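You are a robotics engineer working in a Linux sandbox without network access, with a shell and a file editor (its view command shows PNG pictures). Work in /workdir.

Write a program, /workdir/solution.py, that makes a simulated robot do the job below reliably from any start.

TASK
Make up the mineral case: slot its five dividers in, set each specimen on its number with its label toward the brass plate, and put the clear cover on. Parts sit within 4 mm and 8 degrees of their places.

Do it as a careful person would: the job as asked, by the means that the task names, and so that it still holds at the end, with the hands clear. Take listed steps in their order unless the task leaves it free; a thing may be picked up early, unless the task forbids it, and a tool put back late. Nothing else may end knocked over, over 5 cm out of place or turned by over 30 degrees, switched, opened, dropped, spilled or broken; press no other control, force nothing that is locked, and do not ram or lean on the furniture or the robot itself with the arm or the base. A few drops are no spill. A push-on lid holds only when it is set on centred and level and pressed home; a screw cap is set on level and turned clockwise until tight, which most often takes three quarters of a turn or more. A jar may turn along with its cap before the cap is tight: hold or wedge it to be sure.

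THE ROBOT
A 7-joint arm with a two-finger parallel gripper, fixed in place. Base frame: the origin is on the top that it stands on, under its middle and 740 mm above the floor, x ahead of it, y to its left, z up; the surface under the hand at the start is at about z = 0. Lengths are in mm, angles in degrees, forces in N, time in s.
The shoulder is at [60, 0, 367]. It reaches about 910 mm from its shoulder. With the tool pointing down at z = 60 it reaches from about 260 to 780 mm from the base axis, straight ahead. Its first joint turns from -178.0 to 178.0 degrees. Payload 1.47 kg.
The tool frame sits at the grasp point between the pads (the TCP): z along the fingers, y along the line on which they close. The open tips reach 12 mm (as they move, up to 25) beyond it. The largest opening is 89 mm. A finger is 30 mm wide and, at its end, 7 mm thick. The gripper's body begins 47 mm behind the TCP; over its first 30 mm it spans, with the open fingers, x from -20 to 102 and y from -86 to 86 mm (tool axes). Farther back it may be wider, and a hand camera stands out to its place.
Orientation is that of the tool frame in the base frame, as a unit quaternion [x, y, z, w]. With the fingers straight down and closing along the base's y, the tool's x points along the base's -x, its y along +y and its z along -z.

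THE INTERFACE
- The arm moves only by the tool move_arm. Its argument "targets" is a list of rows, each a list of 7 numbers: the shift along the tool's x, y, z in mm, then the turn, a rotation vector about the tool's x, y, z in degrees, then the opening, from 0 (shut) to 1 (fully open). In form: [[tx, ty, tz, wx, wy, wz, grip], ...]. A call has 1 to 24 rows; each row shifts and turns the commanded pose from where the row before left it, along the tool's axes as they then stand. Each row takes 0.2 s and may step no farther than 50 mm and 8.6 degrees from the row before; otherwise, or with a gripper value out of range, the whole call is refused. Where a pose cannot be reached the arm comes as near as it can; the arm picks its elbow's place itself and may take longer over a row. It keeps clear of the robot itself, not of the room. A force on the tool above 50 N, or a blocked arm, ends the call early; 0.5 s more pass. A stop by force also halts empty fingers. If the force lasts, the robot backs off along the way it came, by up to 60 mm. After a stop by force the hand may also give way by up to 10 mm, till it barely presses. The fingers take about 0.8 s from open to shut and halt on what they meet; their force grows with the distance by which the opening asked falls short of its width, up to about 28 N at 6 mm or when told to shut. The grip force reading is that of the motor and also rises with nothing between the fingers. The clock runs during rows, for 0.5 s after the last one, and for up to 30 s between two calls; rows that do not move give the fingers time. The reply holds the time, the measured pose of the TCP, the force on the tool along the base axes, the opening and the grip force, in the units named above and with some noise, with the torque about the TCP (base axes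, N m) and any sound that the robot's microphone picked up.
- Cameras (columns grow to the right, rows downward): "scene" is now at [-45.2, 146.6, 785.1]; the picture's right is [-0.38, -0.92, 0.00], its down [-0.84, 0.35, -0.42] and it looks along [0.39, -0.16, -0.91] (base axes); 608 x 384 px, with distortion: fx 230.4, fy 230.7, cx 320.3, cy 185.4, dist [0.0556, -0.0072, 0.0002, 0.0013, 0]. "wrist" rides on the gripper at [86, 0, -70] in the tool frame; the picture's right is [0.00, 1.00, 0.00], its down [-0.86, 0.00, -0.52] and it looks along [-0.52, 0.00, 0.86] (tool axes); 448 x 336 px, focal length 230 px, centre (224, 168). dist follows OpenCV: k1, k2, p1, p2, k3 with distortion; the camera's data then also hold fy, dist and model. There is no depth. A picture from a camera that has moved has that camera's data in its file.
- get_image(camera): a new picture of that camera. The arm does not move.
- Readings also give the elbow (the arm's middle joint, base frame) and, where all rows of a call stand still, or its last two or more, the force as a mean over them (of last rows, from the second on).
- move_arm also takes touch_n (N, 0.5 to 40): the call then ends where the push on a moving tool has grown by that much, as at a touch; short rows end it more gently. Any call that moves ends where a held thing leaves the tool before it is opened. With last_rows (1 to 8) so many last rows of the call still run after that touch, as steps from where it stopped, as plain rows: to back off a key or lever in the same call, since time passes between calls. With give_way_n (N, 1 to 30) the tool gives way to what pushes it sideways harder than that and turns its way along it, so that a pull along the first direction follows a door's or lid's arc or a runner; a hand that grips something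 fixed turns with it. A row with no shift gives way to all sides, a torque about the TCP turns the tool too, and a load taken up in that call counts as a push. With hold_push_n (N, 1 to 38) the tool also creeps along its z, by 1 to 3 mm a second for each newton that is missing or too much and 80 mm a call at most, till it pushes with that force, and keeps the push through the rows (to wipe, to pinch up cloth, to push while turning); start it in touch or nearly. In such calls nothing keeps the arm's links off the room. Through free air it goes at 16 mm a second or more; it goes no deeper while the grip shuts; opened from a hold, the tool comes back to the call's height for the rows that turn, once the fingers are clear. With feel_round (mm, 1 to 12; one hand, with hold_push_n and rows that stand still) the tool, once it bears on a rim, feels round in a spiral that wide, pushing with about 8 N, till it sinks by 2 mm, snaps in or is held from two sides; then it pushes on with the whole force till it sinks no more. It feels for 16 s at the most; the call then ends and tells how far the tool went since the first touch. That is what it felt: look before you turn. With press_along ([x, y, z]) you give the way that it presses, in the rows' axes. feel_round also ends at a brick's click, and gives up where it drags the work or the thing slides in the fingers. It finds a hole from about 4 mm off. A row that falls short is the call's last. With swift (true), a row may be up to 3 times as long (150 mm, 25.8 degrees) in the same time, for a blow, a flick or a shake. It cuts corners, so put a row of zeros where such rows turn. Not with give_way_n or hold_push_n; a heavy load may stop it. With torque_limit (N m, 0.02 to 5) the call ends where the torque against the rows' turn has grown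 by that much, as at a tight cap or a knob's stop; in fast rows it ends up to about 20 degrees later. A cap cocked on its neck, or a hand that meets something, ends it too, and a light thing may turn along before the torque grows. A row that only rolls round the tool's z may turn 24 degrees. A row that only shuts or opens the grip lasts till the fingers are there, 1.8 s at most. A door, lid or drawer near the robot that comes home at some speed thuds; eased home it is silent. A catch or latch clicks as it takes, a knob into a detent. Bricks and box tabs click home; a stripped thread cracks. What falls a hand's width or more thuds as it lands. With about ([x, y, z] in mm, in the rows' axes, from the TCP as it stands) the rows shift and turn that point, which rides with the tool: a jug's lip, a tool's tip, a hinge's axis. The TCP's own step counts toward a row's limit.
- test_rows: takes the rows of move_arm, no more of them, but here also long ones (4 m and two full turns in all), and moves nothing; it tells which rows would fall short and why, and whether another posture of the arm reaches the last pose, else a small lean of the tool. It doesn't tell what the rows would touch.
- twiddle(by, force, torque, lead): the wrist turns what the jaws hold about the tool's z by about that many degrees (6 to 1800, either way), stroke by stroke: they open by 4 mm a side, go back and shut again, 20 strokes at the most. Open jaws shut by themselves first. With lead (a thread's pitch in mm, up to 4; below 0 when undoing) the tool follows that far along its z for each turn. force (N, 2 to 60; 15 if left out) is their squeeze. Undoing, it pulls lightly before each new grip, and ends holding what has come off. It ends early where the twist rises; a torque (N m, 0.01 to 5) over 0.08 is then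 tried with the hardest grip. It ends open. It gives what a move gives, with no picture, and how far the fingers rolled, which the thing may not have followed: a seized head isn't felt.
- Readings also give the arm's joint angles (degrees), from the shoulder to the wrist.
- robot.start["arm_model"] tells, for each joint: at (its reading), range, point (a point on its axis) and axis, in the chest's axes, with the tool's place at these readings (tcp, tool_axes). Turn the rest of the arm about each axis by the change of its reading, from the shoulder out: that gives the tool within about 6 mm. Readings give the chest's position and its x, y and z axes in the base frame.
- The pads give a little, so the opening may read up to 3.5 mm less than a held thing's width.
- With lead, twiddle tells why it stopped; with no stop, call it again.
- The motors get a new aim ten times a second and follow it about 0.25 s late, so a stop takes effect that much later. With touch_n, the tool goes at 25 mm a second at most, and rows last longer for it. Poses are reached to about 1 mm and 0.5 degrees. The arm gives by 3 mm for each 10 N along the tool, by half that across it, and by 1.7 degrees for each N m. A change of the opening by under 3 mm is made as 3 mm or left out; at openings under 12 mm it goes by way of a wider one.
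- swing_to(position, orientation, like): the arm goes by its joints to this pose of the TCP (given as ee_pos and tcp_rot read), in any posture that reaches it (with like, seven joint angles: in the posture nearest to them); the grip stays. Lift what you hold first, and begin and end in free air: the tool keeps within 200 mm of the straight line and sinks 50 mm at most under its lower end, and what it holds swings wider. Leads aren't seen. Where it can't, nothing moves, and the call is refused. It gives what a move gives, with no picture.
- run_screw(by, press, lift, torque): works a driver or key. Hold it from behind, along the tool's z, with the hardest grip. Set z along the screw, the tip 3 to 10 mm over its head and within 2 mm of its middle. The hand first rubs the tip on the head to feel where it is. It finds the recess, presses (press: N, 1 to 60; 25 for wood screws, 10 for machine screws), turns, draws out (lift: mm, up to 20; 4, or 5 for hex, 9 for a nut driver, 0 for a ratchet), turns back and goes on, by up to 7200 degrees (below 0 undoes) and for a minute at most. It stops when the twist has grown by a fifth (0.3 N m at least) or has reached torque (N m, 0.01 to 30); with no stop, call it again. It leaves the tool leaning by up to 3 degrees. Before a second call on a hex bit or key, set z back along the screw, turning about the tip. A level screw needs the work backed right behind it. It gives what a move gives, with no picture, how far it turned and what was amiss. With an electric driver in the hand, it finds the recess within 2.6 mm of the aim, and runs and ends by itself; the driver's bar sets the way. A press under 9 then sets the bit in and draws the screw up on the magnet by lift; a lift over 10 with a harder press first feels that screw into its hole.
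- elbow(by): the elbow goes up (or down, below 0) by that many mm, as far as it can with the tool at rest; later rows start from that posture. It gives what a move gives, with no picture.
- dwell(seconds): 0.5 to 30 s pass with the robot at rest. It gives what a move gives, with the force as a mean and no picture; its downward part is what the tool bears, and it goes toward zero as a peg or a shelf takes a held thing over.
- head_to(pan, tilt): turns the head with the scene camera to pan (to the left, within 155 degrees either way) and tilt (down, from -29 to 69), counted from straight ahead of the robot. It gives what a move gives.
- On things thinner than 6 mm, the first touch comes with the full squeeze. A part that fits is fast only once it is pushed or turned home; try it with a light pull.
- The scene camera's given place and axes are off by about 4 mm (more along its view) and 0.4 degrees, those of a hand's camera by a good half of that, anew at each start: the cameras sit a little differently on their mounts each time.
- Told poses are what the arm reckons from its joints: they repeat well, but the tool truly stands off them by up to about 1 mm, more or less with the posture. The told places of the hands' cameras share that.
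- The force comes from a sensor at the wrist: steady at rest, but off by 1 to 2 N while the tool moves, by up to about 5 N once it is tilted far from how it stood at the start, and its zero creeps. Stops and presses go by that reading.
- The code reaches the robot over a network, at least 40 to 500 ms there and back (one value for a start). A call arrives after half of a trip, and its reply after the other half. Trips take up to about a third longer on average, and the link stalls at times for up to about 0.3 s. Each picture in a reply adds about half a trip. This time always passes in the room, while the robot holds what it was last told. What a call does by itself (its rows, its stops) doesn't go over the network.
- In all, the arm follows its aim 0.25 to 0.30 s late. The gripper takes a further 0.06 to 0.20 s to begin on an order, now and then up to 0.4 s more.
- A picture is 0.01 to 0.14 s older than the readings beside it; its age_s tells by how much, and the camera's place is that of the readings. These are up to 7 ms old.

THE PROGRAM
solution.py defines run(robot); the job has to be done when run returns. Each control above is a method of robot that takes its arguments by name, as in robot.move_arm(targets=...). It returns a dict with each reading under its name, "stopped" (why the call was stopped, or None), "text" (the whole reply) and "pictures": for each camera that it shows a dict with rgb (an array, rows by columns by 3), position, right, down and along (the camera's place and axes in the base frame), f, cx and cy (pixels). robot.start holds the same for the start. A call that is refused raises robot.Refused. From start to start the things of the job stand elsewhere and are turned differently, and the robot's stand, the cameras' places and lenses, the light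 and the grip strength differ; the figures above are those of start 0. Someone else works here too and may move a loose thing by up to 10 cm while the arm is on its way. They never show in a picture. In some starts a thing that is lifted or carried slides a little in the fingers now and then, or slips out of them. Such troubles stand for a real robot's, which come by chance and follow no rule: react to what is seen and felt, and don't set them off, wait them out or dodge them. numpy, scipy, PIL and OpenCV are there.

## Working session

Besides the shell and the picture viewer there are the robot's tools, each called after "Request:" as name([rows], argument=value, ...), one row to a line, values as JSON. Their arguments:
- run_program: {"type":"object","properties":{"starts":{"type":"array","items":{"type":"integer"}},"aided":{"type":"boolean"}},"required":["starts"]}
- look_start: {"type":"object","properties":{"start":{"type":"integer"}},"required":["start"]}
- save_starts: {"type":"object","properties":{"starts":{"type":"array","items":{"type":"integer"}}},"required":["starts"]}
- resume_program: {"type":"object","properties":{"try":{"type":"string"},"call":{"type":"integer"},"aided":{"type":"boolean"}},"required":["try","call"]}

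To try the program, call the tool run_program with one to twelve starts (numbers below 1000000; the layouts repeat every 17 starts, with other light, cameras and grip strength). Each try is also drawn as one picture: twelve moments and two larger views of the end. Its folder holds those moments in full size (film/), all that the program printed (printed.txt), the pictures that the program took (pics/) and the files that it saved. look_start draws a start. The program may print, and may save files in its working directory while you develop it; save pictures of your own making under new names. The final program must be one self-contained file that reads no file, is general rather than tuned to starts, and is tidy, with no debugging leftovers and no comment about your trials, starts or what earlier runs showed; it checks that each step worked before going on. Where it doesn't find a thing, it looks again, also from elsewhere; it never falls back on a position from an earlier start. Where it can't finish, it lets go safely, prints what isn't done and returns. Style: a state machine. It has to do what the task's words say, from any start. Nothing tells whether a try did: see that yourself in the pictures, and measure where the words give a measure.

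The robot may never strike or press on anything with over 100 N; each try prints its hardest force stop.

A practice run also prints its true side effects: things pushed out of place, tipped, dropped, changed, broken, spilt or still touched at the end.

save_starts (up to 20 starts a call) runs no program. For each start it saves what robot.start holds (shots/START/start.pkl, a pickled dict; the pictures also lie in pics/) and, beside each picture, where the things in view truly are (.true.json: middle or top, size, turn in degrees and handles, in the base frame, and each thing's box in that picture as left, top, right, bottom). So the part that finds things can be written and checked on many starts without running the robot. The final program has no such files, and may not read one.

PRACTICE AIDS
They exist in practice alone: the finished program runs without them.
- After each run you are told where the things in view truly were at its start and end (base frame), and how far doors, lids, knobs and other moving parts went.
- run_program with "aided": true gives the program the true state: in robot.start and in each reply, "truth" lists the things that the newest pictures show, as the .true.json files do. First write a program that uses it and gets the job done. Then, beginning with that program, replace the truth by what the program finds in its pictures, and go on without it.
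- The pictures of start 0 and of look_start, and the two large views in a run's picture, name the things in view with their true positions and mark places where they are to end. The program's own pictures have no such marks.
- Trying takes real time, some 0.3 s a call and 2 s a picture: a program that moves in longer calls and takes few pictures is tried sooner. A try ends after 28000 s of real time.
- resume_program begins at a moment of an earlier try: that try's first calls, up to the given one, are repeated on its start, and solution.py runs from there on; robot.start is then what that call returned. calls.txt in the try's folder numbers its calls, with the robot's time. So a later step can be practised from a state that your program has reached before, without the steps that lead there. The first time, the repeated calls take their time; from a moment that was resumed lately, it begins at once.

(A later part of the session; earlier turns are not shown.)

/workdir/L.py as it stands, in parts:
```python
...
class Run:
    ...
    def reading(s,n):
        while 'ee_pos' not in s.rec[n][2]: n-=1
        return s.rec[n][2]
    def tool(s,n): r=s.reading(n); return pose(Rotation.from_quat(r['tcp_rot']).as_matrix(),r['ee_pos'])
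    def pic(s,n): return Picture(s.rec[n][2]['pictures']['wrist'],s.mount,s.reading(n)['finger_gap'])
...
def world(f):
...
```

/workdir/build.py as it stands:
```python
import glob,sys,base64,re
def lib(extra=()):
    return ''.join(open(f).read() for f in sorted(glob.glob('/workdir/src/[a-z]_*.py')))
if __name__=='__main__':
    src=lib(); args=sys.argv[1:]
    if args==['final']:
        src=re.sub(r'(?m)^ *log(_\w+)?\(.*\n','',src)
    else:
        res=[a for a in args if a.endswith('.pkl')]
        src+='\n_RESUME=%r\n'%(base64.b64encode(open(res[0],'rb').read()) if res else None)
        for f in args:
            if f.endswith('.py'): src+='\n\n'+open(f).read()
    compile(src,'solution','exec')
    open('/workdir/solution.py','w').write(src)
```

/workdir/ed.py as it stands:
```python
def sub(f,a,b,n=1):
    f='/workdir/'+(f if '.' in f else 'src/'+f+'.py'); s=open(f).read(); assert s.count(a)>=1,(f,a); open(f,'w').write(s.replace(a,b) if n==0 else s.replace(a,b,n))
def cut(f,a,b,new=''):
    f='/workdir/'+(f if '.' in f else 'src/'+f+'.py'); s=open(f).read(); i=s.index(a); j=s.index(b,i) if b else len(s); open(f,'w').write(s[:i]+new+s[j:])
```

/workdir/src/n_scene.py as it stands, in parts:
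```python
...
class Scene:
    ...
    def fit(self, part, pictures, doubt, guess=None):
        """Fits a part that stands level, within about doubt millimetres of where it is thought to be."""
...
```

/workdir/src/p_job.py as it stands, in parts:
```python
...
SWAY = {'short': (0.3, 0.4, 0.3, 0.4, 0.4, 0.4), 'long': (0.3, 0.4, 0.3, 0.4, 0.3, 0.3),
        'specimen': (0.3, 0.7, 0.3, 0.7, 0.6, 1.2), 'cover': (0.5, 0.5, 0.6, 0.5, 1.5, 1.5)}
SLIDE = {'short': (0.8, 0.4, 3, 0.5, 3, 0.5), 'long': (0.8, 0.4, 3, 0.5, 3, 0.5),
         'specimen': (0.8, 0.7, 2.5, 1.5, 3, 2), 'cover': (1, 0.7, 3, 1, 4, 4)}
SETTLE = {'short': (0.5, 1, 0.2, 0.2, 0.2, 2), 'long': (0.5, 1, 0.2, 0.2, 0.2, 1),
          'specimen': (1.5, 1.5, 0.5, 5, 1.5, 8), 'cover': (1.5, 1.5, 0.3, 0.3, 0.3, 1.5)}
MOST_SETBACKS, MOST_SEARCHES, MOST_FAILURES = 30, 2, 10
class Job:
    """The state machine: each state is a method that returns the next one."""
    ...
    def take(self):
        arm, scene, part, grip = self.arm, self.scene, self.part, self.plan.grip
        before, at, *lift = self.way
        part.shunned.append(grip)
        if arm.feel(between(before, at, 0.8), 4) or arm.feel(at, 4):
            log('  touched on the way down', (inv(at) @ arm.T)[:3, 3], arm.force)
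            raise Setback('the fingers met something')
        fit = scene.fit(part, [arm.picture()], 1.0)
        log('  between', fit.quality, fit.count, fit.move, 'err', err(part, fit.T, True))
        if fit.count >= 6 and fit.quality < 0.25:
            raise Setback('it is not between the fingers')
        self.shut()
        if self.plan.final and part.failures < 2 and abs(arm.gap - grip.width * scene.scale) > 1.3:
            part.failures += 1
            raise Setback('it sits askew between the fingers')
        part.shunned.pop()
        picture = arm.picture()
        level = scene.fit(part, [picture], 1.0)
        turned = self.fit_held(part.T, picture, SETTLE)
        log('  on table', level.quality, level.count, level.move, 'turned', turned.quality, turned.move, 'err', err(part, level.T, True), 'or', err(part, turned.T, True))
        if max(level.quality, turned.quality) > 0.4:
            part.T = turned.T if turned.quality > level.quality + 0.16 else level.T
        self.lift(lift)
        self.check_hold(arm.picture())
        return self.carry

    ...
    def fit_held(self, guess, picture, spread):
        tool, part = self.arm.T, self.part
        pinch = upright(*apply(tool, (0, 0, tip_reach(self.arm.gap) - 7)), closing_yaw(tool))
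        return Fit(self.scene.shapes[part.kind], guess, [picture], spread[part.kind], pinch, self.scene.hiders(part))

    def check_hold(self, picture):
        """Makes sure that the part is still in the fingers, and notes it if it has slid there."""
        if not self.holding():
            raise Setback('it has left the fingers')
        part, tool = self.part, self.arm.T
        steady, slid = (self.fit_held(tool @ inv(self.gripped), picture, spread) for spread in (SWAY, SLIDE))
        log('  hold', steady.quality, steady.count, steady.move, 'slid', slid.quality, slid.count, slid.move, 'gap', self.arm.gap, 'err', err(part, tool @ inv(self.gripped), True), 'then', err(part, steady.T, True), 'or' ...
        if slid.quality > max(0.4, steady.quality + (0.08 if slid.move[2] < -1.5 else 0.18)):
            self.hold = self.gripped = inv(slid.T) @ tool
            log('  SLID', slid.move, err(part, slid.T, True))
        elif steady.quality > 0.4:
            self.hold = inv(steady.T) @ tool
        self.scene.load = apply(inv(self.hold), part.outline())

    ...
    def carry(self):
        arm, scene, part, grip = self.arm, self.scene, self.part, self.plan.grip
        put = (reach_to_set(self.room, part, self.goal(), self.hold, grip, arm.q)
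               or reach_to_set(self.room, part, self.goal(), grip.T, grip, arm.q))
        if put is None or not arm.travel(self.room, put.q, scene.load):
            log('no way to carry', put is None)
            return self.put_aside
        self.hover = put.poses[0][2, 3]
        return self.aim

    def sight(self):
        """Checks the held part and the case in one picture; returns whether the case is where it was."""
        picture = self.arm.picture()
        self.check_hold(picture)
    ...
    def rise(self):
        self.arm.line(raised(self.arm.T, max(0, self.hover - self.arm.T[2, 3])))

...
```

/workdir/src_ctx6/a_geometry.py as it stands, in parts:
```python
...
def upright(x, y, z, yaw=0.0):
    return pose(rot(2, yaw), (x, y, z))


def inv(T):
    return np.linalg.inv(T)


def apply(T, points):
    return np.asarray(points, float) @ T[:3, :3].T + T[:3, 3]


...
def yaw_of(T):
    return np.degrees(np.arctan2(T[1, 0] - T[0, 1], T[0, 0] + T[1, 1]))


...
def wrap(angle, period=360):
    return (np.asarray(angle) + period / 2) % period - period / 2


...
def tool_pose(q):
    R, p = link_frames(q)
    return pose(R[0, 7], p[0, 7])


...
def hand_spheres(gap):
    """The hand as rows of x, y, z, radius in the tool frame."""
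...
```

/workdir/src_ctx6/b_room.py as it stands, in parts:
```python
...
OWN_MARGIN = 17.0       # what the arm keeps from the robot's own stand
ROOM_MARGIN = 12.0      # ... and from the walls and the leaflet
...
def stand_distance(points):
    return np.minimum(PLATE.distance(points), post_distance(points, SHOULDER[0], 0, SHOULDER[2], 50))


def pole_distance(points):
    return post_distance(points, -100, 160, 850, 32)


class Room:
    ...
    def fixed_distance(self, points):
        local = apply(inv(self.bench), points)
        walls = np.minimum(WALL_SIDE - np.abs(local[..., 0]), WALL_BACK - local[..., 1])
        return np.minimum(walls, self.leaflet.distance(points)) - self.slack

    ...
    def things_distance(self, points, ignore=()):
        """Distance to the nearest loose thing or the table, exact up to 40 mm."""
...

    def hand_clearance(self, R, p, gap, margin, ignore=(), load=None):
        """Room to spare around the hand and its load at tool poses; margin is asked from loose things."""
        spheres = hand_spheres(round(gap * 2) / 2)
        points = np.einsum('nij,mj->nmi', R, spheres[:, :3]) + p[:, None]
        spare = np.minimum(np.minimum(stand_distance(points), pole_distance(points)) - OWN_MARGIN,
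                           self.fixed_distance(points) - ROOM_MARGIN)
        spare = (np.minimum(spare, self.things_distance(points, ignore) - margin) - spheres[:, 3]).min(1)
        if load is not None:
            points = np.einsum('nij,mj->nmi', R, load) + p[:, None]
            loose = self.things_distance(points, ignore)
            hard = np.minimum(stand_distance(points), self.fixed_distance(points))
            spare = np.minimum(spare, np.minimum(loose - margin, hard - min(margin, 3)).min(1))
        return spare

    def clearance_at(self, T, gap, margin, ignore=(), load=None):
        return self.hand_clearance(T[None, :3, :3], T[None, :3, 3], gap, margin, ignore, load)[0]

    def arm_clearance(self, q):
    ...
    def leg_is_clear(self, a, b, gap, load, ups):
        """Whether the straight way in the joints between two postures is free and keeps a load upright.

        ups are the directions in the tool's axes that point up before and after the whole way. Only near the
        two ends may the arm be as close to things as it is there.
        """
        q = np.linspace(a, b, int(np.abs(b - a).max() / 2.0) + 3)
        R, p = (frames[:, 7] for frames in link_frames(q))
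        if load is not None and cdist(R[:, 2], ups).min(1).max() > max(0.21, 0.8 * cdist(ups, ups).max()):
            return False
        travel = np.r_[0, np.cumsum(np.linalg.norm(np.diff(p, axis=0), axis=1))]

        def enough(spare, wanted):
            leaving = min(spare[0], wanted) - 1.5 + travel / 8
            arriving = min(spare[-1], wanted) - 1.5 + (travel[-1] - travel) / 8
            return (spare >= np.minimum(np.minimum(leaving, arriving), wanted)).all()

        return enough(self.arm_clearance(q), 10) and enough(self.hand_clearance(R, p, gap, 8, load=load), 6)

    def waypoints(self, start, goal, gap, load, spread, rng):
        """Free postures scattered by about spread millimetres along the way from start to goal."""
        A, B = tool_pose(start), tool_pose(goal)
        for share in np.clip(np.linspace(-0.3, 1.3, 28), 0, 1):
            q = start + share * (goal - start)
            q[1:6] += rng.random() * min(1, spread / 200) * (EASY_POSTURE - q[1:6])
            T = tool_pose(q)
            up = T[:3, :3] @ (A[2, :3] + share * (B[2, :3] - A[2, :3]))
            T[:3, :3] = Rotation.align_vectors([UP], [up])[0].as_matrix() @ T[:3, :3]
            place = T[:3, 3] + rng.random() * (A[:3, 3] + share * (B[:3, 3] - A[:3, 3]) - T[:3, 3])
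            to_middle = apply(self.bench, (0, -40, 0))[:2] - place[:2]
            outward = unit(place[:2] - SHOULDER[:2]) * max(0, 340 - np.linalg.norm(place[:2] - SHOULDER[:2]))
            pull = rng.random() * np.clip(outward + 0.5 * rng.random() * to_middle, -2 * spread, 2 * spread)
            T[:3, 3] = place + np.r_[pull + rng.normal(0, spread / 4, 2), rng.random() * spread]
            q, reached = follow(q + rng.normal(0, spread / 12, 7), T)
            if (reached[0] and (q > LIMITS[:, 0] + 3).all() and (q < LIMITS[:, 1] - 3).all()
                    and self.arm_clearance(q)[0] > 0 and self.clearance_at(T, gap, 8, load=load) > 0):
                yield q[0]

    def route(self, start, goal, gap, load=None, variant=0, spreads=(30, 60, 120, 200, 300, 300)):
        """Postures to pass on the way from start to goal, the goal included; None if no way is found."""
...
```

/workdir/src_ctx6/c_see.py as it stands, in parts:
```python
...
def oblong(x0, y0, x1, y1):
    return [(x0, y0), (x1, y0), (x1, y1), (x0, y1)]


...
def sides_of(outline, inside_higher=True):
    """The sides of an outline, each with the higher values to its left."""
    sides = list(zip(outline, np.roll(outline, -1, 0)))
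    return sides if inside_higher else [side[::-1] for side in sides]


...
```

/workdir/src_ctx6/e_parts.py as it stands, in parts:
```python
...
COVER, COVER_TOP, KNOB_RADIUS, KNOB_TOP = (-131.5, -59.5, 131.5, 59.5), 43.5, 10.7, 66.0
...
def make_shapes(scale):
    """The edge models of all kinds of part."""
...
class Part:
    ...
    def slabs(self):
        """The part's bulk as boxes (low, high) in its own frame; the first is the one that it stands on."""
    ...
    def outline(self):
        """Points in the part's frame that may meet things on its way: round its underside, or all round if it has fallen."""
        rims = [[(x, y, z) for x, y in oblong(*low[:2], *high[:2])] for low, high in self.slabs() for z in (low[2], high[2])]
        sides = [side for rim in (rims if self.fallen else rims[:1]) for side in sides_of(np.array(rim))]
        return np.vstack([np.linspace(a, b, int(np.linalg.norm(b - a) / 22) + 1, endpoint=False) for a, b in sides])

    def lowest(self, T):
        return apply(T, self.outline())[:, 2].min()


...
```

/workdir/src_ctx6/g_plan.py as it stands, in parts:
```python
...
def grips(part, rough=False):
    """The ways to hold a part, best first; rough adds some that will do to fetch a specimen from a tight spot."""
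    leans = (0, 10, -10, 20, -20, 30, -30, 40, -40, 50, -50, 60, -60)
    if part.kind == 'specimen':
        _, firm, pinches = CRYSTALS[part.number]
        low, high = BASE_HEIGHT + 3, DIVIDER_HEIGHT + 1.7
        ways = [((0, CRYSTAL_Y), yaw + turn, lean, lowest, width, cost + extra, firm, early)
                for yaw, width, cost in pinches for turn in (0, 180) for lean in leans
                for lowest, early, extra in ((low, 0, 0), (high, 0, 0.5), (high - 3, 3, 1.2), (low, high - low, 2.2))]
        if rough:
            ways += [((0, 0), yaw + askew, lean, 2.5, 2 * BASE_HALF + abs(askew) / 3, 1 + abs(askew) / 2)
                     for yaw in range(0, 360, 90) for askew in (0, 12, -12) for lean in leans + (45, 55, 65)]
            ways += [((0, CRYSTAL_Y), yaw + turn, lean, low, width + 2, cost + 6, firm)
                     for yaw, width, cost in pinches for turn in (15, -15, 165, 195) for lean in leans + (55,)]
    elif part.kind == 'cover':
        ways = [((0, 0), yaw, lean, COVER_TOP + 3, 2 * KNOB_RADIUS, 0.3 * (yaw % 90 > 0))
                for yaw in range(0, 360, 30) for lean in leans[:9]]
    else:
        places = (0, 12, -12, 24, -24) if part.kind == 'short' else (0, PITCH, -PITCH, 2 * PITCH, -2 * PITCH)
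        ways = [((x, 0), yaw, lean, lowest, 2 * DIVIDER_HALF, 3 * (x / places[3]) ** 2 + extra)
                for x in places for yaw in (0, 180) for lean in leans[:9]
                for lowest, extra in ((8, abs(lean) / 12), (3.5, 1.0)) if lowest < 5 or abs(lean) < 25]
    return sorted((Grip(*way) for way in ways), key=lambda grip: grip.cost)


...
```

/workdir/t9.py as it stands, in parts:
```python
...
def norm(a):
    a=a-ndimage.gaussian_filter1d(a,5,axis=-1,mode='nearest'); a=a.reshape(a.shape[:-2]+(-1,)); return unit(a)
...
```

```bash
cd /workdir && cat > e_.py <<'E'
from ed import *
cut('e_parts','''        """Points in the part's frame that may meet''','''    def lowest''','''        """Points all round the part, in its own frame."""
        rims = [[(x, y, z) for x, y in oblong(*low[:2], *high[:2])]
                for low, high in self.slabs() for z in np.linspace(low[2], high[2], 2 + (high[2] - low[2] > 30))]
        sides = [side for rim in rims for side in sides_of(np.array(rim))]
        return np.vstack([np.linspace(a, b, int(np.linalg.norm(b - a) / 15) + 1, endpoint=False) for a, b in sides])

''')
sub('g_plan','2 * KNOB_RADIUS, 0.3 * (yaw % 90 > 0))','2 * KNOB_RADIUS, (wrap(yaw, 180) / 65) ** 2)')
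sub('p_job',"'cover': (1.5, 1.5, 0.3, 0.3, 0.3, 1.5)}","'cover': (0.35, 1.5, 0.3, 0.3, 0.3, 1.5)}")
sub('p_job','''turned.T if turned.quality > level.quality + 0.16 else level.T''','''turned.T if turned.quality > level.quality + 0.16 or part.kind == 'cover' else level.T''')
sub('p_job','''        steady, slid = (self.fit_held(tool @ inv(self.gripped), picture, spread) for spread in (SWAY, SLIDE))
''','''        guess = tool @ inv(self.gripped)
        steady = self.fit_held(guess, picture, SWAY)
        turns = range(-48, 49, 6) if part.kind == 'cover' and steady.quality < 0.4 else [0]
        slid = max((self.fit_held(guess @ upright(0, 0, 0, turn), picture, SLIDE) for turn in turns), key=lambda fit: fit.quality)
''')
sub('p_job','''                return self.aim
        self.rise()
''','''                return self.aim
            if short > rim + 10 and any(nudge):
                break
        self.rise()
''')
E
python3 e_.py; grep -n "def wrap" -A2 src/a_geometry.py; cat > t54.py <<'E'
from L import *
R=Run('035_start123'); S,q=world(R.d+'/state0379.pkl'); S.shapes=make_shapes(S.scale)
p=[p for p in S.parts if p.kind=='cover'][0]; hold=inv(p.T)@R.tool(387); del S.room.things[p]; load_=apply(inv(hold),p.outline())
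a,b=(np.array(R.reading(n)['joint angles']) for n in (388,390))
for s in np.linspace(0,1,11):
    T=tool_pose(a+s*(b-a)); print('%.0f'%stand_distance(apply(T,load_)).min(),end=' ')
print(S.room.route(a,b,22,load_))
class A: T=R.tool(391); gap=22.1
J=Job.__new__(Job); J.arm=A; J.scene=S; J.part=p; J.hold=J.gripped=hold; J.held_gap=22.1; err=lambda *a:None; log=print
J.check_hold(R.pic(391)); print(yaw_of(inv(hold@inv(J.hold))))
E
python3 t54.py | cut -c1-300
```

```text
105:def wrap(angle, period=360):
106-    return (np.asarray(angle) + period / 2) % period - period / 2
107-
165 164 156 143 124 102 76 47 17 3 9 [array([-34.06,   1.51, -13.14, 151.29, -12.72,  34.1 , -38.05]), array([-24.9,  -7.8,  -8.4, 162.7, -11.4,  33.7, -20.9])]Traceback (most recent call last):
  File "/workdir/t54.py", line 10, in <module>
    J.check_hold(R.pic(391)); print(yaw_of(inv(hold@inv(J.hold))))
    ~~~~~~~~~~~~^^^^^^^^^^^^
  File "lib", line 2369, in check_hold
NameError: name 'err' is not defined
```

```bash
cd /workdir && cat > e_.py <<'E'
from ed import *
cut('b_room','''    def hand_clearance(''','''    def clearance_at''','''    def clearances(self, R, p, gap, margin, ignore=(), load=None):
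        """Room to spare around the hand and its load at tool poses: from fixed things, and beyond margin from loose ones."""
        spheres = hand_spheres(round(gap * 2) / 2)
        points = np.einsum('nij,mj->nmi', R, spheres[:, :3]) + p[:, None]
        own = np.minimum(stand_distance(points), pole_distance(points)) - OWN_MARGIN
        fixed = (np.minimum(own, self.fixed_distance(points) - ROOM_MARGIN) - spheres[:, 3]).min(1)
        loose = (self.things_distance(points, ignore) - spheres[:, 3]).min(1)
        if load is not None:
            points = np.einsum('nij,mj->nmi', R, load) + p[:, None]
            fixed = np.minimum(fixed, np.minimum(stand_distance(points), self.fixed_distance(points)).min(1) - min(margin, 3))
            loose = np.minimum(loose, self.things_distance(points, ignore).min(1))
        return fixed, loose - margin

    def hand_clearance(self, R, p, gap, margin, ignore=(), load=None):
        return np.minimum(*self.clearances(R, p, gap, margin, ignore, load))

''')
sub('b_room','''        return enough(self.arm_clearance(q), 10) and enough(self.hand_clearance(R, p, gap, 8, load=load), 6)
''','''        return enough(self.arm_clearance(q), 10) and all(map(enough, self.clearances(R, p, gap, 8, load=load), (11, 6)))
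''')
E
python3 e_.py; sed -i 's/err=lambda \*a:None; log=print/import L; L.err=lambda *a:None; L.log=print/' t54.py; python3 t54.py | cut -c1-250; cat t27.py | head -40
```

```text
165 164 156 143 124 102 76 47 17 3 9 [array([-26.05,  -6.41,  -6.28, 157.52,  -9.34,  37.49, -21.69]), array([-24.9,  -7.8,  -8.4, 162.7, -11.4,  33.7, -20.9])]
  hold 0.27840956485269763 23 [-0.29 -0.01 -0.37  0.11 -0.52 -2.3 ] slid 0.7330342279895434 23 [-1.82 -0.13  0.64 -1.23 -0.46 -2.6 ] gap 22.1 err None then None or None
  SLID [-1.82 -0.13  0.64 -1.23 -0.46 -2.6 ] None
-15.397458664283494
from L import *
for d in sys.argv[1:]:
    R=Run(d); S,q=world(sorted(glob.glob(R.d+'/state*'))[0]); room=S.room; fit_room(room,[R.pic(n) for n in R.pics()[:3]]); C=S.case; parts=S.parts[:]
    for k,p in enumerate(p for p in parts if p.kind=='short'): p.number=k
    parts.sort(key=lambda p:(ORDER.index(p.kind),PLATE.distance((C@seat_in_case(p.kind,p.number,1))[:3,3]+(0,0,80)))); out=[]; t0=time.time()
    for p in parts:
        if head_room(room,C)<5 and (sp:=plan_to_shift(room,C,C,parts[:parts.index(p)],q)):
            out.append('SHIFT%s'%((sp.goal-C)[:2,3].round())); C=sp.goal; S.place_case(C)
        seat=C@seat_in_case(p.kind,p.number,1); pl=make_plan(room,p,seat,q); tag=p.kind[:2]+str(p.number)
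        if pl is None: out.append(tag+':NONE%s'%p.T[:2,3].round())
        elif pl.cost>8 or not pl.final: out.append('%s:%.0f/%d%s'%(tag,pl.cost,pl.grip.lean,'' if pl.final else 'S')+('B' if pl.grip.width>40 else ''))
        p.T=seat; p.seated=True; room.things[p]=p.boxes()
    print(d,int(d.split('start')[1])%17,'%.0fs'%(time.time()-t0),' '.join(out),flush=True)
```

```bash
cd /workdir && cat > e_.py <<'E'
from ed import *
sub('b_room','self.clearance_at(T, gap, 8, load=load) > 0):','self.clearance_at(T, gap, 8, load=load) > 6):')
E
python3 e_.py; python3 - <<'E' > /tmp/runs17
import glob
best={}
for d in sorted(glob.glob('runs/0[23]*')):
    s=int(d.split('start')[1]); f=sorted(glob.glob(d+'/state*'))
    if f and not f[0].endswith('0000.pkl') and glob.glob(d+'/rec*'): best[s%17]=d[5:]
print(*[best[k] for k in sorted(best)],sep='\n')
E
cat > r27.sh <<'E'
(python3 t27.py $(sed -n '1~2p' /tmp/runs17) > /tmp/o0 & python3 t27.py $(sed -n '2~2p' /tmp/runs17) > /tmp/o1; wait); sort -k2n /tmp/o0 /tmp/o1 | cut -d' ' -f2-
E
cp /tmp/runs17 runs17.txt; bash r27.sh
```

```text
0 42s sp9:12/20S
1 9s 
2 7s sp8:10/20
3 14s sp9:9/-20 sp2:11/40 sp1:8/20
4 12s sp9:10/20 sp0:8/20
5 9s sp1:9/-30SB sp7:10/40S sp9:10/-30
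6 26s sp5:9/30S sp8:9/-30 sp9:9/-20
7 13s sp9:10/-20 sp2:6/-10SB sp5:9/-20
8 12s sp9:8/-20 sp4:5/20S sp2:16/55SB sp5:18/50S
9 7s sp4:8/20 sp2:6/-20SB
10 10s sp9:9/10 sp2:14/45SB sp5:14/40S
11 7s SHIFT[27.  0.]
12 11s sp9:12/30S
13 11s sp4:9/-30
14 18s 
15 7s 
16 5s sp2:12/50SB
```

```bash
cd /workdir && python3 build.py devwrap.py; rm -rf runs/00[2-9]* runs/01[0-2]*/rec*
```

```text
(no output)
```

Request:
run_program(starts=[204,205,206,207,208,209,210,211,212,213,214,215], aided=true)

```text
start 204: the program ran to its end; ended at 966 s after 509 calls; force stops 0; side effects: none; picture: runs/036_start204/film.png
truly, at the start (base frame, mm): mineral case middle [224.0, 26.0, 9.0], turned -93.0 degrees; short divider middle [413.0, 94.0, 9.0], turned 0.0 degrees; short divider middle [408.0, 66.0, 9.0], turned -2.0 degrees; short divider middle [414.0, -2.0, 9.0], turned -8.0 degrees; short divider middle [406.0, -115.0, 9.0], turned -3.0 degrees; long divider middle [335.0, 4.0, 9.0], turned -90.0 degrees; gypsum specimen middle [320.0, 374.0, 18.0], turned 73.0 degrees; fluorite specimen middle [81.0, 297.0, 17.0], turned -156.0 degrees; apatite specimen middle [360.0, 178.0, 18.0], turned 149.0 degrees; feldspar specimen middle [385.0, -179.0, 18.0], turned 42.0 degrees; quartz specimen middle [168.0, 440.0, 19.0], turned -51.0 degrees; topaz specimen middle [296.0, 300.0, 19.0], turned -89.0 degrees; corundum specimen middle [403.0, 405.0, 18.0], turned 73.0 degrees; diamond specimen middle [493.0, 291.0, 17.0], turned -119.0 degrees; case cover middle [371.0, -326.0, 33.0], turned -2.0 degrees
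truly, at the end (base frame, mm): mineral case middle [224.0, 26.0, 9.0], turned -93.0 degrees; short divider middle [231.0, 50.0, 15.0], turned -3.0 degrees; short divider middle [229.0, 2.0, 15.0], turned -3.0 degrees; short divider middle [226.0, -45.0, 15.0], turned -3.0 degrees; short divider middle [233.0, 99.0, 15.0], turned 177.0 degrees; long divider middle [230.0, 26.0, 15.0], turned -93.0 degrees; talc specimen middle [259.0, 121.0, 24.0], turned -93.0 degrees; gypsum specimen middle [255.0, 72.0, 24.0], turned -93.0 degrees; calcite specimen middle [253.0, 26.0, 23.0], turned -92.0 degrees; fluorite specimen middle [251.0, -22.0, 23.0], turned -93.0 degrees; apatite specimen middle [249.0, -71.0, 24.0], turned -93.0 degrees; feldspar specimen middle [211.0, 124.0, 24.0], turned -93.0 degrees; quartz specimen middle [209.0, 75.0, 25.0], turned -93.0 degrees; topaz specimen middle [206.0, 28.0, 25.0], turned -93.0 degrees; corundum specimen middle [203.0, -20.0, 24.0], turned -93.0 degrees; diamond specimen middle [202.0, -67.0, 23.0], turned -93.0 degrees

start 205: the program ran to its end; ended at 836 s after 467 calls; force stops 0; side effects: none; picture: runs/036_start205/film.png
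truly, at the start (base frame, mm): mineral case middle [257.0, -208.0, 2.0], turned -89.0 degrees; short divider middle [420.0, -83.0, 2.0], turned -15.0 degrees; short divider middle [432.0, -183.0, 2.0], turned 1.0 degrees; short divider middle [424.0, -261.0, 2.0], turned -2.0 degrees; short divider middle [435.0, -303.0, 2.0], turned 1.0 degrees; long divider middle [355.0, -215.0, 2.0], turned -89.0 degrees; talc specimen middle [168.0, -421.0, 11.0], turned -14.0 degrees; gypsum specimen middle [371.0, 131.0, 11.0], turned 92.0 degrees; calcite specimen middle [173.0, -570.0, 10.0], turned -110.0 degrees; fluorite specimen middle [341.0, 322.0, 10.0], turned 69.0 degrees; apatite specimen middle [200.0, 17.0, 11.0], turned 176.0 degrees; feldspar specimen middle [393.0, -376.0, 11.0], turned 83.0 degrees; quartz specimen middle [382.0, 25.0, 12.0], turned 62.0 degrees; topaz specimen middle [416.0, 238.0, 12.0], turned 140.0 degrees; corundum specimen middle [300.0, 1.0, 11.0], turned -78.0 degrees; diamond specimen middle [517.0, 71.0, 9.0], turned -5.0 degrees
truly, at the end (base frame, mm): mineral case middle [257.0, -208.0, 2.0], turned -89.0 degrees; short divider middle [262.0, -135.0, 8.0], turned 1.0 degrees; short divider middle [263.0, -183.0, 8.0], turned 1.0 degrees; short divider middle [264.0, -232.0, 8.0], turned 1.0 degrees; short divider middle [265.0, -279.0, 8.0], turned 1.0 degrees; long divider middle [263.0, -207.0, 8.0], turned -89.0 degrees; talc specimen middle [286.0, -111.0, 17.0], turned -90.0 degrees; gypsum specimen middle [287.0, -159.0, 17.0], turned -90.0 degrees; calcite specimen middle [288.0, -208.0, 16.0], turned -89.0 degrees; fluorite specimen middle [289.0, -256.0, 16.0], turned -89.0 degrees; apatite specimen middle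 [290.0, -302.0, 17.0], turned -89.0 degrees; feldspar specimen middle [238.0, -112.0, 17.0], turned -88.0 degrees; quartz specimen middle [239.0, -160.0, 18.0], turned -89.0 degrees; topaz specimen middle [240.0, -208.0, 18.0], turned -89.0 degrees; corundum specimen middle [240.0, -255.0, 17.0], turned -89.0 degrees; diamond specimen middle [242.0, -304.0, 15.0], turned -88.0 degrees

start 206: the program ran to its end; ended at 662 s after 433 calls; force stops 0; side effects: none; picture: runs/036_start206/film.png
truly, at the start (base frame, mm): mineral case middle [211.0, 354.0, 8.0], turned -86.0 degrees; short divider middle [390.0, 343.0, 8.0], turned 1.0 degrees; short divider middle [400.0, 399.0, 8.0], turned 7.0 degrees; short divider middle [403.0, 290.0, 8.0], turned -1.0 degrees; short divider middle [410.0, 202.0, 8.0], turned -4.0 degrees; long divider middle [309.0, 343.0, 8.0], turned -91.0 degrees; talc specimen middle [374.0, 143.0, 17.0], turned -90.0 degrees; gypsum specimen middle [503.0, 551.0, 17.0], turned -13.0 degrees; calcite specimen middle [253.0, -93.0, 16.0], turned 178.0 degrees; fluorite specimen middle [251.0, 544.0, 16.0], turned -149.0 degrees; apatite specimen middle [85.0, 740.0, 17.0], turned -131.0 degrees; feldspar specimen middle [171.0, 118.0, 17.0], turned -77.0 degrees; quartz specimen middle [233.0, 638.0, 18.0], turned -7.0 degrees; topaz specimen middle [326.0, 666.0, 18.0], turned -56.0 degrees; corundum specimen middle [187.0, 783.0, 17.0], turned -84.0 degrees; diamond specimen middle [407.0, 484.0, 16.0], turned -170.0 degrees
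truly, at the end (base frame, mm): mineral case middle [211.0, 354.0, 8.0], turned -86.0 degrees; short divider middle [222.0, 283.0, 14.0], turned 4.0 degrees; short divider middle [216.0, 378.0, 14.0], turned 4.0 degrees; short divider middle [219.0, 331.0, 14.0], turned 4.0 degrees; short divider middle [212.0, 426.0, 14.0], turned 4.0 degrees; long divider middle [217.0, 355.0, 14.0], turned -86.0 degrees; talc specimen middle [236.0, 451.0, 23.0], turned -86.0 degrees; gypsum specimen middle [238.0, 404.0, 23.0], turned -86.0 degrees; calcite specimen middle [241.0, 357.0, 22.0], turned -87.0 degrees; fluorite specimen middle [243.0, 308.0, 22.0], turned -86.0 degrees; apatite specimen middle [247.0, 261.0, 23.0], turned -86.0 degrees; feldspar specimen middle [187.0, 449.0, 23.0], turned -86.0 degrees; quartz specimen middle [190.0, 401.0, 24.0], turned -86.0 degrees; topaz specimen middle [194.0, 353.0, 24.0], turned -86.0 degrees; corundum specimen middle [197.0, 306.0, 23.0], turned -84.0 degrees; diamond specimen middle [200.0, 257.0, 22.0], turned -86.0 degrees

start 207: the program ran to its end; ended at 597 s after 385 calls; force stops 0; side effects: none; picture: runs/036_start207/film.png
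truly, at the start (base frame, mm): mineral case middle [267.0, 138.0, 3.0], turned -101.0 degrees; short divider middle [433.0, 280.0, 3.0], turned -42.0 degrees; short divider middle [445.0, 91.0, 3.0], turned -14.0 degrees; short divider middle [481.0, 157.0, 3.0], turned -26.0 degrees; short divider middle [425.0, -63.0, 3.0], turned -13.0 degrees; long divider middle [367.0, 111.0, 3.0], turned -102.0 degrees; talc specimen middle [323.0, -94.0, 12.0], turned 119.0 degrees; gypsum specimen middle [507.0, 583.0, 12.0], turned 155.0 degrees; fluorite specimen middle [543.0, 292.0, 10.0], turned 113.0 degrees; apatite specimen middle [271.0, 384.0, 12.0], turned -4.0 degrees; feldspar specimen middle [249.0, -57.0, 12.0], turned -116.0 degrees; quartz specimen middle [165.0, 349.0, 13.0], turned -11.0 degrees; topaz specimen middle [349.0, 457.0, 12.0], turned 95.0 degrees; corundum specimen middle [522.0, 217.0, 11.0], turned 19.0 degrees; diamond specimen middle [492.0, 429.0, 10.0], turned 105.0 degrees; case cover middle [369.0, -297.0, 26.0], turned -113.0 degrees
truly, at the end (base frame, mm): mineral case middle [267.0, 138.0, 3.0], turned -101.0 degrees; short divider middle [277.0, 160.0, 8.0], turned -12.0 degrees; short divider middle [258.0, 66.0, 8.0], turned -11.0 degrees; short divider middle [268.0, 113.0, 8.0], turned -11.0 degrees; short divider middle [287.0, 207.0, 8.0], turned -11.0 degrees; long divider middle [273.0, 137.0, 8.0], turned -101.0 degrees; talc specimen middle [316.0, 226.0, 18.0], turned -101.0 degrees; gypsum specimen middle [306.0, 178.0, 18.0], turned -101.0 degrees; calcite specimen middle [297.0, 132.0, 16.0], turned -101.0 degrees; fluorite specimen middle [286.0, 85.0, 16.0], turned -101.0 degrees; apatite specimen middle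 [277.0, 38.0, 18.0], turned -102.0 degrees; feldspar specimen middle [269.0, 235.0, 18.0], turned -102.0 degrees; quartz specimen middle [260.0, 188.0, 19.0], turned -101.0 degrees; topaz specimen middle [250.0, 142.0, 18.0], turned -101.0 degrees; corundum specimen middle [240.0, 95.0, 17.0], turned -102.0 degrees; diamond specimen middle [231.0, 47.0, 16.0], turned -100.0 degrees

start 208: the program ran to its end; ended at 568 s after 381 calls; force stops 0; side effects: none; picture: runs/036_start208/film.png
truly, at the start (base frame, mm): mineral case middle [274.0, -149.0, 1.0], turned 176.0 degrees; short divider middle [466.0, -300.0, 1.0], turned -96.0 degrees; short divider middle [321.0, -372.0, 1.0], turned -95.0 degrees; short divider middle [288.0, -371.0, 1.0], turned -82.0 degrees; short divider middle [228.0, -371.0, 1.0], turned -82.0 degrees; long divider middle [308.0, -289.0, 1.0], turned -172.0 degrees; talc specimen middle [44.0, -184.0, 10.0], turned 30.0 degrees; gypsum specimen middle [455.0, -51.0, 10.0], turned 120.0 degrees; calcite specimen middle [-28.0, -260.0, 9.0], turned 58.0 degrees; fluorite specimen middle [634.0, -390.0, 9.0], turned -78.0 degrees; apatite specimen middle [513.0, 25.0, 10.0], turned -169.0 degrees; feldspar specimen middle [-187.0, -204.0, 10.0], turned 165.0 degrees; quartz specimen middle [713.0, -444.0, 11.0], turned 5.0 degrees; topaz specimen middle [530.0, -181.0, 11.0], turned -56.0 degrees; corundum specimen middle [547.0, -351.0, 10.0], turned -28.0 degrees; diamond specimen middle [737.0, -229.0, 9.0], turned -95.0 degrees
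truly, at the end (base frame, mm): mineral case middle [274.0, -149.0, 1.0], turned 176.0 degrees; short divider middle [346.0, -159.0, 7.0], turned -93.0 degrees; short divider middle [298.0, -156.0, 7.0], turned -93.0 degrees; short divider middle [250.0, -154.0, 7.0], turned -93.0 degrees; short divider middle [202.0, -151.0, 7.0], turned 87.0 degrees; long divider middle [274.0, -155.0, 7.0], turned 177.0 degrees; talc specimen middle [368.0, -185.0, 16.0], turned 177.0 degrees; gypsum specimen middle [320.0, -182.0, 16.0], turned 177.0 degrees; calcite specimen middle [272.0, -180.0, 15.0], turned 176.0 degrees; fluorite specimen middle [225.0, -177.0, 15.0], turned 177.0 degrees; apatite specimen middle [177.0, -174.0, 16.0], turned 176.0 degrees; feldspar specimen middle [371.0, -138.0, 16.0], turned 177.0 degrees; quartz specimen middle [323.0, -134.0, 17.0], turned 177.0 degrees; topaz specimen middle [274.0, -131.0, 17.0], turned 176.0 degrees; corundum specimen middle [227.0, -129.0, 16.0], turned 176.0 degrees; diamond specimen middle [178.0, -127.0, 15.0], turned 177.0 degrees

start 209: the program ran to its end; ended at 699 s after 466 calls; force stops 0; side effects: none; picture: runs/036_start209/film.png
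truly, at the start (base frame, mm): mineral case middle [321.0, -166.0, 8.0], turned -45.0 degrees; short divider middle [433.0, 33.0, 8.0], turned 31.0 degrees; short divider middle [464.0, -18.0, 8.0], turned 31.0 degrees; short divider middle [495.0, -69.0, 8.0], turned 31.0 degrees; short divider middle [527.0, -120.0, 8.0], turned 31.0 degrees; long divider middle [413.0, -84.0, 8.0], turned -59.0 degrees; talc specimen middle [496.0, -501.0, 17.0], turned 147.0 degrees; gypsum specimen middle [214.0, 24.0, 17.0], turned 83.0 degrees; calcite specimen middle [575.0, -191.0, 16.0], turned -18.0 degrees; fluorite specimen middle [381.0, 258.0, 16.0], turned 44.0 degrees; apatite specimen middle [400.0, 65.0, 17.0], turned 128.0 degrees; feldspar specimen middle [377.0, -502.0, 17.0], turned 96.0 degrees; quartz specimen middle [363.0, 156.0, 18.0], turned -60.0 degrees; topaz specimen middle [157.0, -40.0, 18.0], turned -154.0 degrees; corundum specimen middle [297.0, 56.0, 17.0], turned -136.0 degrees; diamond specimen middle [183.0, 107.0, 16.0], turned 80.0 degrees
truly, at the end (base frame, mm): mineral case middle [322.0, -167.0, 8.0], turned -45.0 degrees; short divider middle [376.0, -213.0, 14.0], turned 45.0 degrees; short divider middle [275.0, -112.0, 14.0], turned 45.0 degrees; short divider middle [309.0, -146.0, 14.0], turned 45.0 degrees; short divider middle [343.0, -179.0, 14.0], turned 45.0 degrees; long divider middle [326.0, -162.0, 14.0], turned -45.0 degrees; talc specimen middle [275.0, -79.0, 23.0], turned -45.0 degrees; gypsum specimen middle [310.0, -113.0, 23.0], turned -45.0 degrees; calcite specimen middle [344.0, -146.0, 22.0], turned -45.0 degrees; fluorite specimen middle [377.0, -181.0, 22.0], turned -45.0 degrees; apatite specimen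 middle [411.0, -214.0, 23.0], turned -45.0 degrees; feldspar specimen middle [242.0, -113.0, 23.0], turned -45.0 degrees; quartz specimen middle [276.0, -144.0, 24.0], turned -46.0 degrees; topaz specimen middle [309.0, -180.0, 24.0], turned -45.0 degrees; corundum specimen middle [342.0, -213.0, 23.0], turned -46.0 degrees; diamond specimen middle [378.0, -247.0, 22.0], turned -45.0 degrees

start 210: the program ran to its end; ended at 666 s after 416 calls; force stops 0; side effects: none; picture: runs/036_start210/film.png
truly, at the start (base frame, mm): mineral case middle [238.0, 83.0, 5.0], turned -89.0 degrees; short divider middle [396.0, 231.0, 4.0], turned 15.0 degrees; short divider middle [431.0, 86.0, 4.0], turned -6.0 degrees; short divider middle [416.0, 36.0, 4.0], turned 13.0 degrees; short divider middle [430.0, -55.0, 4.0], turned -10.0 degrees; long divider middle [343.0, 80.0, 4.0], turned -89.0 degrees; talc specimen middle [258.0, -140.0, 13.0], turned -112.0 degrees; gypsum specimen middle [354.0, 400.0, 14.0], turned 7.0 degrees; calcite specimen middle [238.0, -278.0, 12.0], turned -11.0 degrees; fluorite specimen middle [222.0, 458.0, 12.0], turned -97.0 degrees; apatite specimen middle [271.0, 343.0, 14.0], turned 145.0 degrees; feldspar specimen middle [91.0, -158.0, 14.0], turned -6.0 degrees; quartz specimen middle [488.0, 451.0, 15.0], turned -10.0 degrees; topaz specimen middle [394.0, 304.0, 14.0], turned 144.0 degrees; corundum specimen middle [78.0, 236.0, 13.0], turned 79.0 degrees; diamond specimen middle [450.0, 537.0, 12.0], turned -172.0 degrees
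truly, at the end (base frame, mm): mineral case middle [238.0, 83.0, 5.0], turned -89.0 degrees; short divider middle [243.0, 155.0, 10.0], turned 1.0 degrees; short divider middle [245.0, 59.0, 10.0], turned 1.0 degrees; short divider middle [244.0, 107.0, 10.0], turned 1.0 degrees; short divider middle [245.0, 11.0, 10.0], turned 1.0 degrees; long divider middle [244.0, 83.0, 10.0], turned -89.0 degrees; talc specimen middle [267.0, 180.0, 19.0], turned -88.0 degrees; gypsum specimen middle [268.0, 131.0, 20.0], turned -89.0 degrees; calcite specimen middle [268.0, 83.0, 18.0], turned -89.0 degrees; fluorite specimen middle [269.0, 35.0, 18.0], turned -90.0 degrees; apatite specimen middle [269.0, -13.0, 20.0], turned -89.0 degrees; feldspar specimen middle [219.0, 179.0, 20.0], turned -89.0 degrees; quartz specimen middle [219.0, 131.0, 21.0], turned -90.0 degrees; topaz specimen middle [219.0, 83.0, 20.0], turned -89.0 degrees; corundum specimen middle [221.0, 34.0, 19.0], turned -88.0 degrees; diamond specimen middle [222.0, -13.0, 18.0], turned -89.0 degrees

start 211: the program ran to its end; ended at 723 s after 442 calls; force stops 0; side effects: none; picture: runs/036_start211/film.png
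truly, at the start (base frame, mm): mineral case middle [312.0, 36.0, 5.0], turned -145.0 degrees; short divider middle [513.0, -32.0, 5.0], turned -31.0 degrees; short divider middle [471.0, -96.0, 5.0], turned -41.0 degrees; short divider middle [361.0, -197.0, 5.0], turned -55.0 degrees; short divider middle [377.0, -144.0, 5.0], turned -67.0 degrees; long divider middle [489.0, 42.0, 5.0], turned -133.0 degrees; gypsum specimen middle [579.0, 36.0, 14.0], turned -103.0 degrees; fluorite specimen middle [461.0, 268.0, 13.0], turned -140.0 degrees; apatite specimen middle [637.0, 117.0, 14.0], turned -175.0 degrees; feldspar specimen middle [174.0, -110.0, 14.0], turned -13.0 degrees; quartz specimen middle [483.0, 355.0, 15.0], turned -28.0 degrees; topaz specimen middle [578.0, 269.0, 15.0], turned -74.0 degrees; corundum specimen middle [768.0, -73.0, 14.0], turned -115.0 degrees; diamond specimen middle [736.0, 161.0, 13.0], turned -24.0 degrees; case cover middle [226.0, -321.0, 29.0], turned -140.0 degrees
truly, at the end (base frame, mm): mineral case middle [313.0, 35.0, 5.0], turned -145.0 degrees; short divider middle [335.0, 44.0, 11.0], turned -54.0 degrees; short divider middle [297.0, 16.0, 11.0], turned -55.0 degrees; short divider middle [375.0, 72.0, 11.0], turned -55.0 degrees; short divider middle [258.0, -11.0, 11.0], turned -55.0 degrees; long divider middle [316.0, 30.0, 11.0], turned -144.0 degrees; talc specimen middle [409.0, 66.0, 20.0], turned -144.0 degrees; gypsum specimen middle [369.0, 38.0, 20.0], turned -144.0 degrees; calcite specimen middle [330.0, 10.0, 19.0], turned -145.0 degrees; fluorite specimen middle [290.0, -17.0, 19.0], turned -145.0 degrees; apatite specimen middle [252.0, -45.0, 20.0], turned -145.0 degrees; feldspar specimen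 middle [380.0, 105.0, 20.0], turned -145.0 degrees; quartz specimen middle [342.0, 77.0, 21.0], turned -144.0 degrees; topaz specimen middle [303.0, 50.0, 21.0], turned -144.0 degrees; corundum specimen middle [262.0, 21.0, 20.0], turned -144.0 degrees; diamond specimen middle [224.0, -7.0, 19.0], turned -144.0 degrees

start 212: the program ran to its end; ended at 739 s after 484 calls; force stops 0; side effects: none; picture: runs/036_start212/film.png
truly, at the start (base frame, mm): mineral case middle [284.0, -132.0, 0.0], turned -169.0 degrees; short divider middle [530.0, -247.0, 0.0], turned -52.0 degrees; short divider middle [415.0, -307.0, 0.0], turned -48.0 degrees; short divider middle [300.0, -350.0, 0.0], turned -113.0 degrees; short divider middle [250.0, -332.0, 0.0], turned -83.0 degrees; long divider middle [346.0, -236.0, 0.0], turned -172.0 degrees; gypsum specimen middle [727.0, -64.0, 9.0], turned 168.0 degrees; calcite specimen middle [-177.0, -116.0, 8.0], turned -175.0 degrees; fluorite specimen middle [459.0, 72.0, 8.0], turned -150.0 degrees; apatite specimen middle [812.0, -191.0, 9.0], turned -156.0 degrees; quartz specimen middle [661.0, -166.0, 10.0], turned 168.0 degrees; topaz specimen middle [607.0, -347.0, 10.0], turned 106.0 degrees; corundum specimen middle [657.0, 41.0, 9.0], turned 15.0 degrees; diamond specimen middle [481.0, -161.0, 7.0], turned 125.0 degrees; case cover middle [64.0, -365.0, 24.0], turned -169.0 degrees; mineral leaflet middle [324.0, -513.0, 119.0], turned -173.0 degrees
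truly, at the end (base frame, mm): mineral case middle [284.0, -132.0, 0.0], turned -169.0 degrees; short divider middle [356.0, -124.0, 6.0], turned -79.0 degrees; short divider middle [309.0, -134.0, 6.0], turned -79.0 degrees; short divider middle [262.0, -143.0, 6.0], turned -79.0 degrees; short divider middle [214.0, -152.0, 6.0], turned -79.0 degrees; long divider middle [285.0, -138.0, 6.0], turned -169.0 degrees; talc specimen middle [385.0, -144.0, 15.0], turned -169.0 degrees; gypsum specimen middle [339.0, -153.0, 15.0], turned -169.0 degrees; calcite specimen middle [289.0, -162.0, 14.0], turned -169.0 degrees; fluorite specimen middle [242.0, -170.0, 14.0], turned -169.0 degrees; apatite specimen middle [196.0, -180.0, 15.0], turned -170.0 degrees; feldspar specimen middle [374.0, -97.0, 15.0], turned -170.0 degrees; quartz specimen middle [329.0, -106.0, 16.0], turned -169.0 degrees; topaz specimen middle [281.0, -115.0, 16.0], turned -169.0 degrees; corundum specimen middle [234.0, -124.0, 15.0], turned -170.0 degrees; diamond specimen middle [186.0, -133.0, 13.0], turned -169.0 degrees

start 213: the program ran to its end; ended at 689 s after 408 calls; force stops 0; side effects: none; picture: runs/036_start213/film.png
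truly, at the start (base frame, mm): mineral case middle [369.0, -215.0, 6.0], turned 167.0 degrees; short divider middle [460.0, -452.0, 5.0], turned -116.0 degrees; short divider middle [411.0, -426.0, 5.0], turned -83.0 degrees; short divider middle [341.0, -443.0, 5.0], turned -107.0 degrees; short divider middle [295.0, -413.0, 5.0], turned -105.0 degrees; long divider middle [362.0, -346.0, 5.0], turned 172.0 degrees; talc specimen middle [169.0, -189.0, 15.0], turned -151.0 degrees; gypsum specimen middle [643.0, -457.0, 15.0], turned -70.0 degrees; calcite specimen middle [-1.0, -179.0, 13.0], turned -6.0 degrees; fluorite specimen middle [705.0, -181.0, 13.0], turned -6.0 degrees; apatite specimen middle [770.0, -321.0, 15.0], turned 175.0 degrees; feldspar specimen middle [82.0, -222.0, 15.0], turned -115.0 degrees; quartz specimen middle [617.0, -574.0, 16.0], turned -78.0 degrees; topaz specimen middle [610.0, -267.0, 15.0], turned 177.0 degrees; corundum specimen middle [573.0, -177.0, 14.0], turned -84.0 degrees; diamond specimen middle [609.0, -378.0, 13.0], turned -162.0 degrees
truly, at the end (base frame, mm): mineral case middle [369.0, -215.0, 6.0], turned 167.0 degrees; short divider middle [437.0, -237.0, 11.0], turned -103.0 degrees; short divider middle [344.0, -215.0, 11.0], turned -103.0 degrees; short divider middle [391.0, -226.0, 11.0], turned -103.0 degrees; short divider middle [297.0, -204.0, 11.0], turned -103.0 degrees; long divider middle [367.0, -220.0, 11.0], turned 167.0 degrees; talc specimen middle [455.0, -267.0, 21.0], turned 166.0 degrees; gypsum specimen middle [408.0, -255.0, 21.0], turned 166.0 degrees; calcite specimen middle [362.0, -244.0, 19.0], turned 167.0 degrees; fluorite specimen middle [314.0, -232.0, 19.0], turned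 167.0 degrees; apatite specimen middle [268.0, -222.0, 21.0], turned 166.0 degrees; feldspar specimen middle [467.0, -219.0, 21.0], turned 166.0 degrees; quartz specimen middle [419.0, -209.0, 22.0], turned 167.0 degrees; topaz specimen middle [372.0, -197.0, 21.0], turned 167.0 degrees; corundum specimen middle [325.0, -186.0, 20.0], turned 167.0 degrees; diamond specimen middle [279.0, -175.0, 19.0], turned 167.0 degrees

start 214: the program ran to its end; ended at 779 s after 557 calls; force stops 0; side effects: none; picture: runs/036_start214/film.png
truly, at the start (base frame, mm): mineral case middle [334.0, 63.0, 4.0], turned -138.0 degrees; short divider middle [550.0, -34.0, 3.0], turned -43.0 degrees; short divider middle [510.0, -77.0, 3.0], turned -43.0 degrees; short divider middle [470.0, -122.0, 3.0], turned -43.0 degrees; short divider middle [430.0, -165.0, 3.0], turned -43.0 degrees; long divider middle [396.0, -41.0, 3.0], turned -132.0 degrees; talc specimen middle [247.0, -127.0, 12.0], turned 52.0 degrees; gypsum specimen middle [641.0, 266.0, 12.0], turned -129.0 degrees; fluorite specimen middle [449.0, 301.0, 11.0], turned 37.0 degrees; apatite specimen middle [548.0, 103.0, 12.0], turned 5.0 degrees; feldspar specimen middle [165.0, -47.0, 12.0], turned 133.0 degrees; quartz specimen middle [516.0, 369.0, 13.0], turned 146.0 degrees; topaz specimen middle [620.0, 36.0, 13.0], turned 19.0 degrees; corundum specimen middle [568.0, 192.0, 12.0], turned 136.0 degrees; diamond specimen middle [751.0, 192.0, 11.0], turned -157.0 degrees; case cover middle [269.0, -322.0, 27.0], turned -117.0 degrees
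truly, at the end (base frame, mm): mineral case middle [334.0, 63.0, 4.0], turned -138.0 degrees; short divider middle [356.0, 75.0, 9.0], turned -48.0 degrees; short divider middle [321.0, 43.0, 9.0], turned -48.0 degrees; short divider middle [286.0, 11.0, 9.0], turned -48.0 degrees; short divider middle [390.0, 107.0, 9.0], turned -48.0 degrees; long divider middle [338.0, 59.0, 9.0], turned -138.0 degrees; talc specimen middle [424.0, 104.0, 18.0], turned -137.0 degrees; gypsum specimen middle [388.0, 73.0, 18.0], turned -138.0 degrees; calcite specimen middle [354.0, 40.0, 17.0], turned -137.0 degrees; fluorite specimen middle [319.0, 9.0, 17.0], turned -138.0 degrees; apatite specimen middle [283.0, -23.0, 18.0], turned -137.0 degrees; feldspar specimen middle [392.0, 140.0, 18.0], turned -137.0 degrees; quartz specimen middle [357.0, 108.0, 19.0], turned -138.0 degrees; topaz specimen middle [323.0, 76.0, 19.0], turned -138.0 degrees; corundum specimen middle [287.0, 44.0, 18.0], turned -138.0 degrees; diamond specimen middle [252.0, 11.0, 17.0], turned -138.0 degrees

start 215: the program ran to its end; ended at 778 s after 404 calls; force stops 0; side effects: none; picture: runs/036_start215/film.png
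truly, at the start (base frame, mm): mineral case middle [168.0, 282.0, 6.0], turned -83.0 degrees; short divider middle [336.0, 391.0, 6.0], turned 8.0 degrees; short divider middle [350.0, 324.0, 6.0], turned 7.0 degrees; short divider middle [357.0, 284.0, 6.0], turned 9.0 degrees; short divider middle [352.0, 238.0, 6.0], turned 9.0 degrees; long divider middle [275.0, 302.0, 6.0], turned -81.0 degrees; talc specimen middle [292.0, 74.0, 15.0], turned 11.0 degrees; gypsum specimen middle [233.0, 678.0, 15.0], turned 93.0 degrees; calcite specimen middle [289.0, -92.0, 14.0], turned 85.0 degrees; fluorite specimen middle [162.0, 702.0, 14.0], turned -152.0 degrees; apatite specimen middle [-62.0, 478.0, 15.0], turned -159.0 degrees; feldspar specimen middle [387.0, 146.0, 15.0], turned -97.0 degrees; quartz specimen middle [236.0, 546.0, 16.0], turned -117.0 degrees; topaz specimen middle [384.0, 607.0, 16.0], turned -25.0 degrees; corundum specimen middle [-33.0, 380.0, 15.0], turned -156.0 degrees; diamond specimen middle [314.0, 447.0, 14.0], turned -84.0 degrees
truly, at the end (base frame, mm): mineral case middle [129.0, 370.0, 6.0], turned -84.0 degrees; short divider middle [138.0, 347.0, 12.0], turned 6.0 degrees; short divider middle [143.0, 300.0, 12.0], turned 6.0 degrees; short divider middle [132.0, 395.0, 12.0], turned 6.0 degrees; short divider middle [127.0, 442.0, 12.0], turned 6.0 degrees; long divider middle [135.0, 371.0, 12.0], turned -84.0 degrees; talc specimen middle [149.0, 469.0, 21.0], turned -84.0 degrees; gypsum specimen middle [154.0, 421.0, 21.0], turned -83.0 degrees; calcite specimen middle [159.0, 373.0, 20.0], turned -84.0 degrees; fluorite specimen middle [164.0, 326.0, 20.0], turned -84.0 degrees; apatite specimen middle [170.0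, 278.0, 21.0], turned -83.0 degrees; feldspar specimen middle [100.0, 464.0, 21.0], turned -84.0 degrees; quartz specimen middle [106.0, 417.0, 22.0], turned -84.0 degrees; topaz specimen middle [112.0, 369.0, 22.0], turned -83.0 degrees; corundum specimen middle [117.0, 320.0, 21.0], turned -84.0 degrees; diamond specimen middle [122.0, 272.0, 20.0], turned -83.0 degrees
```

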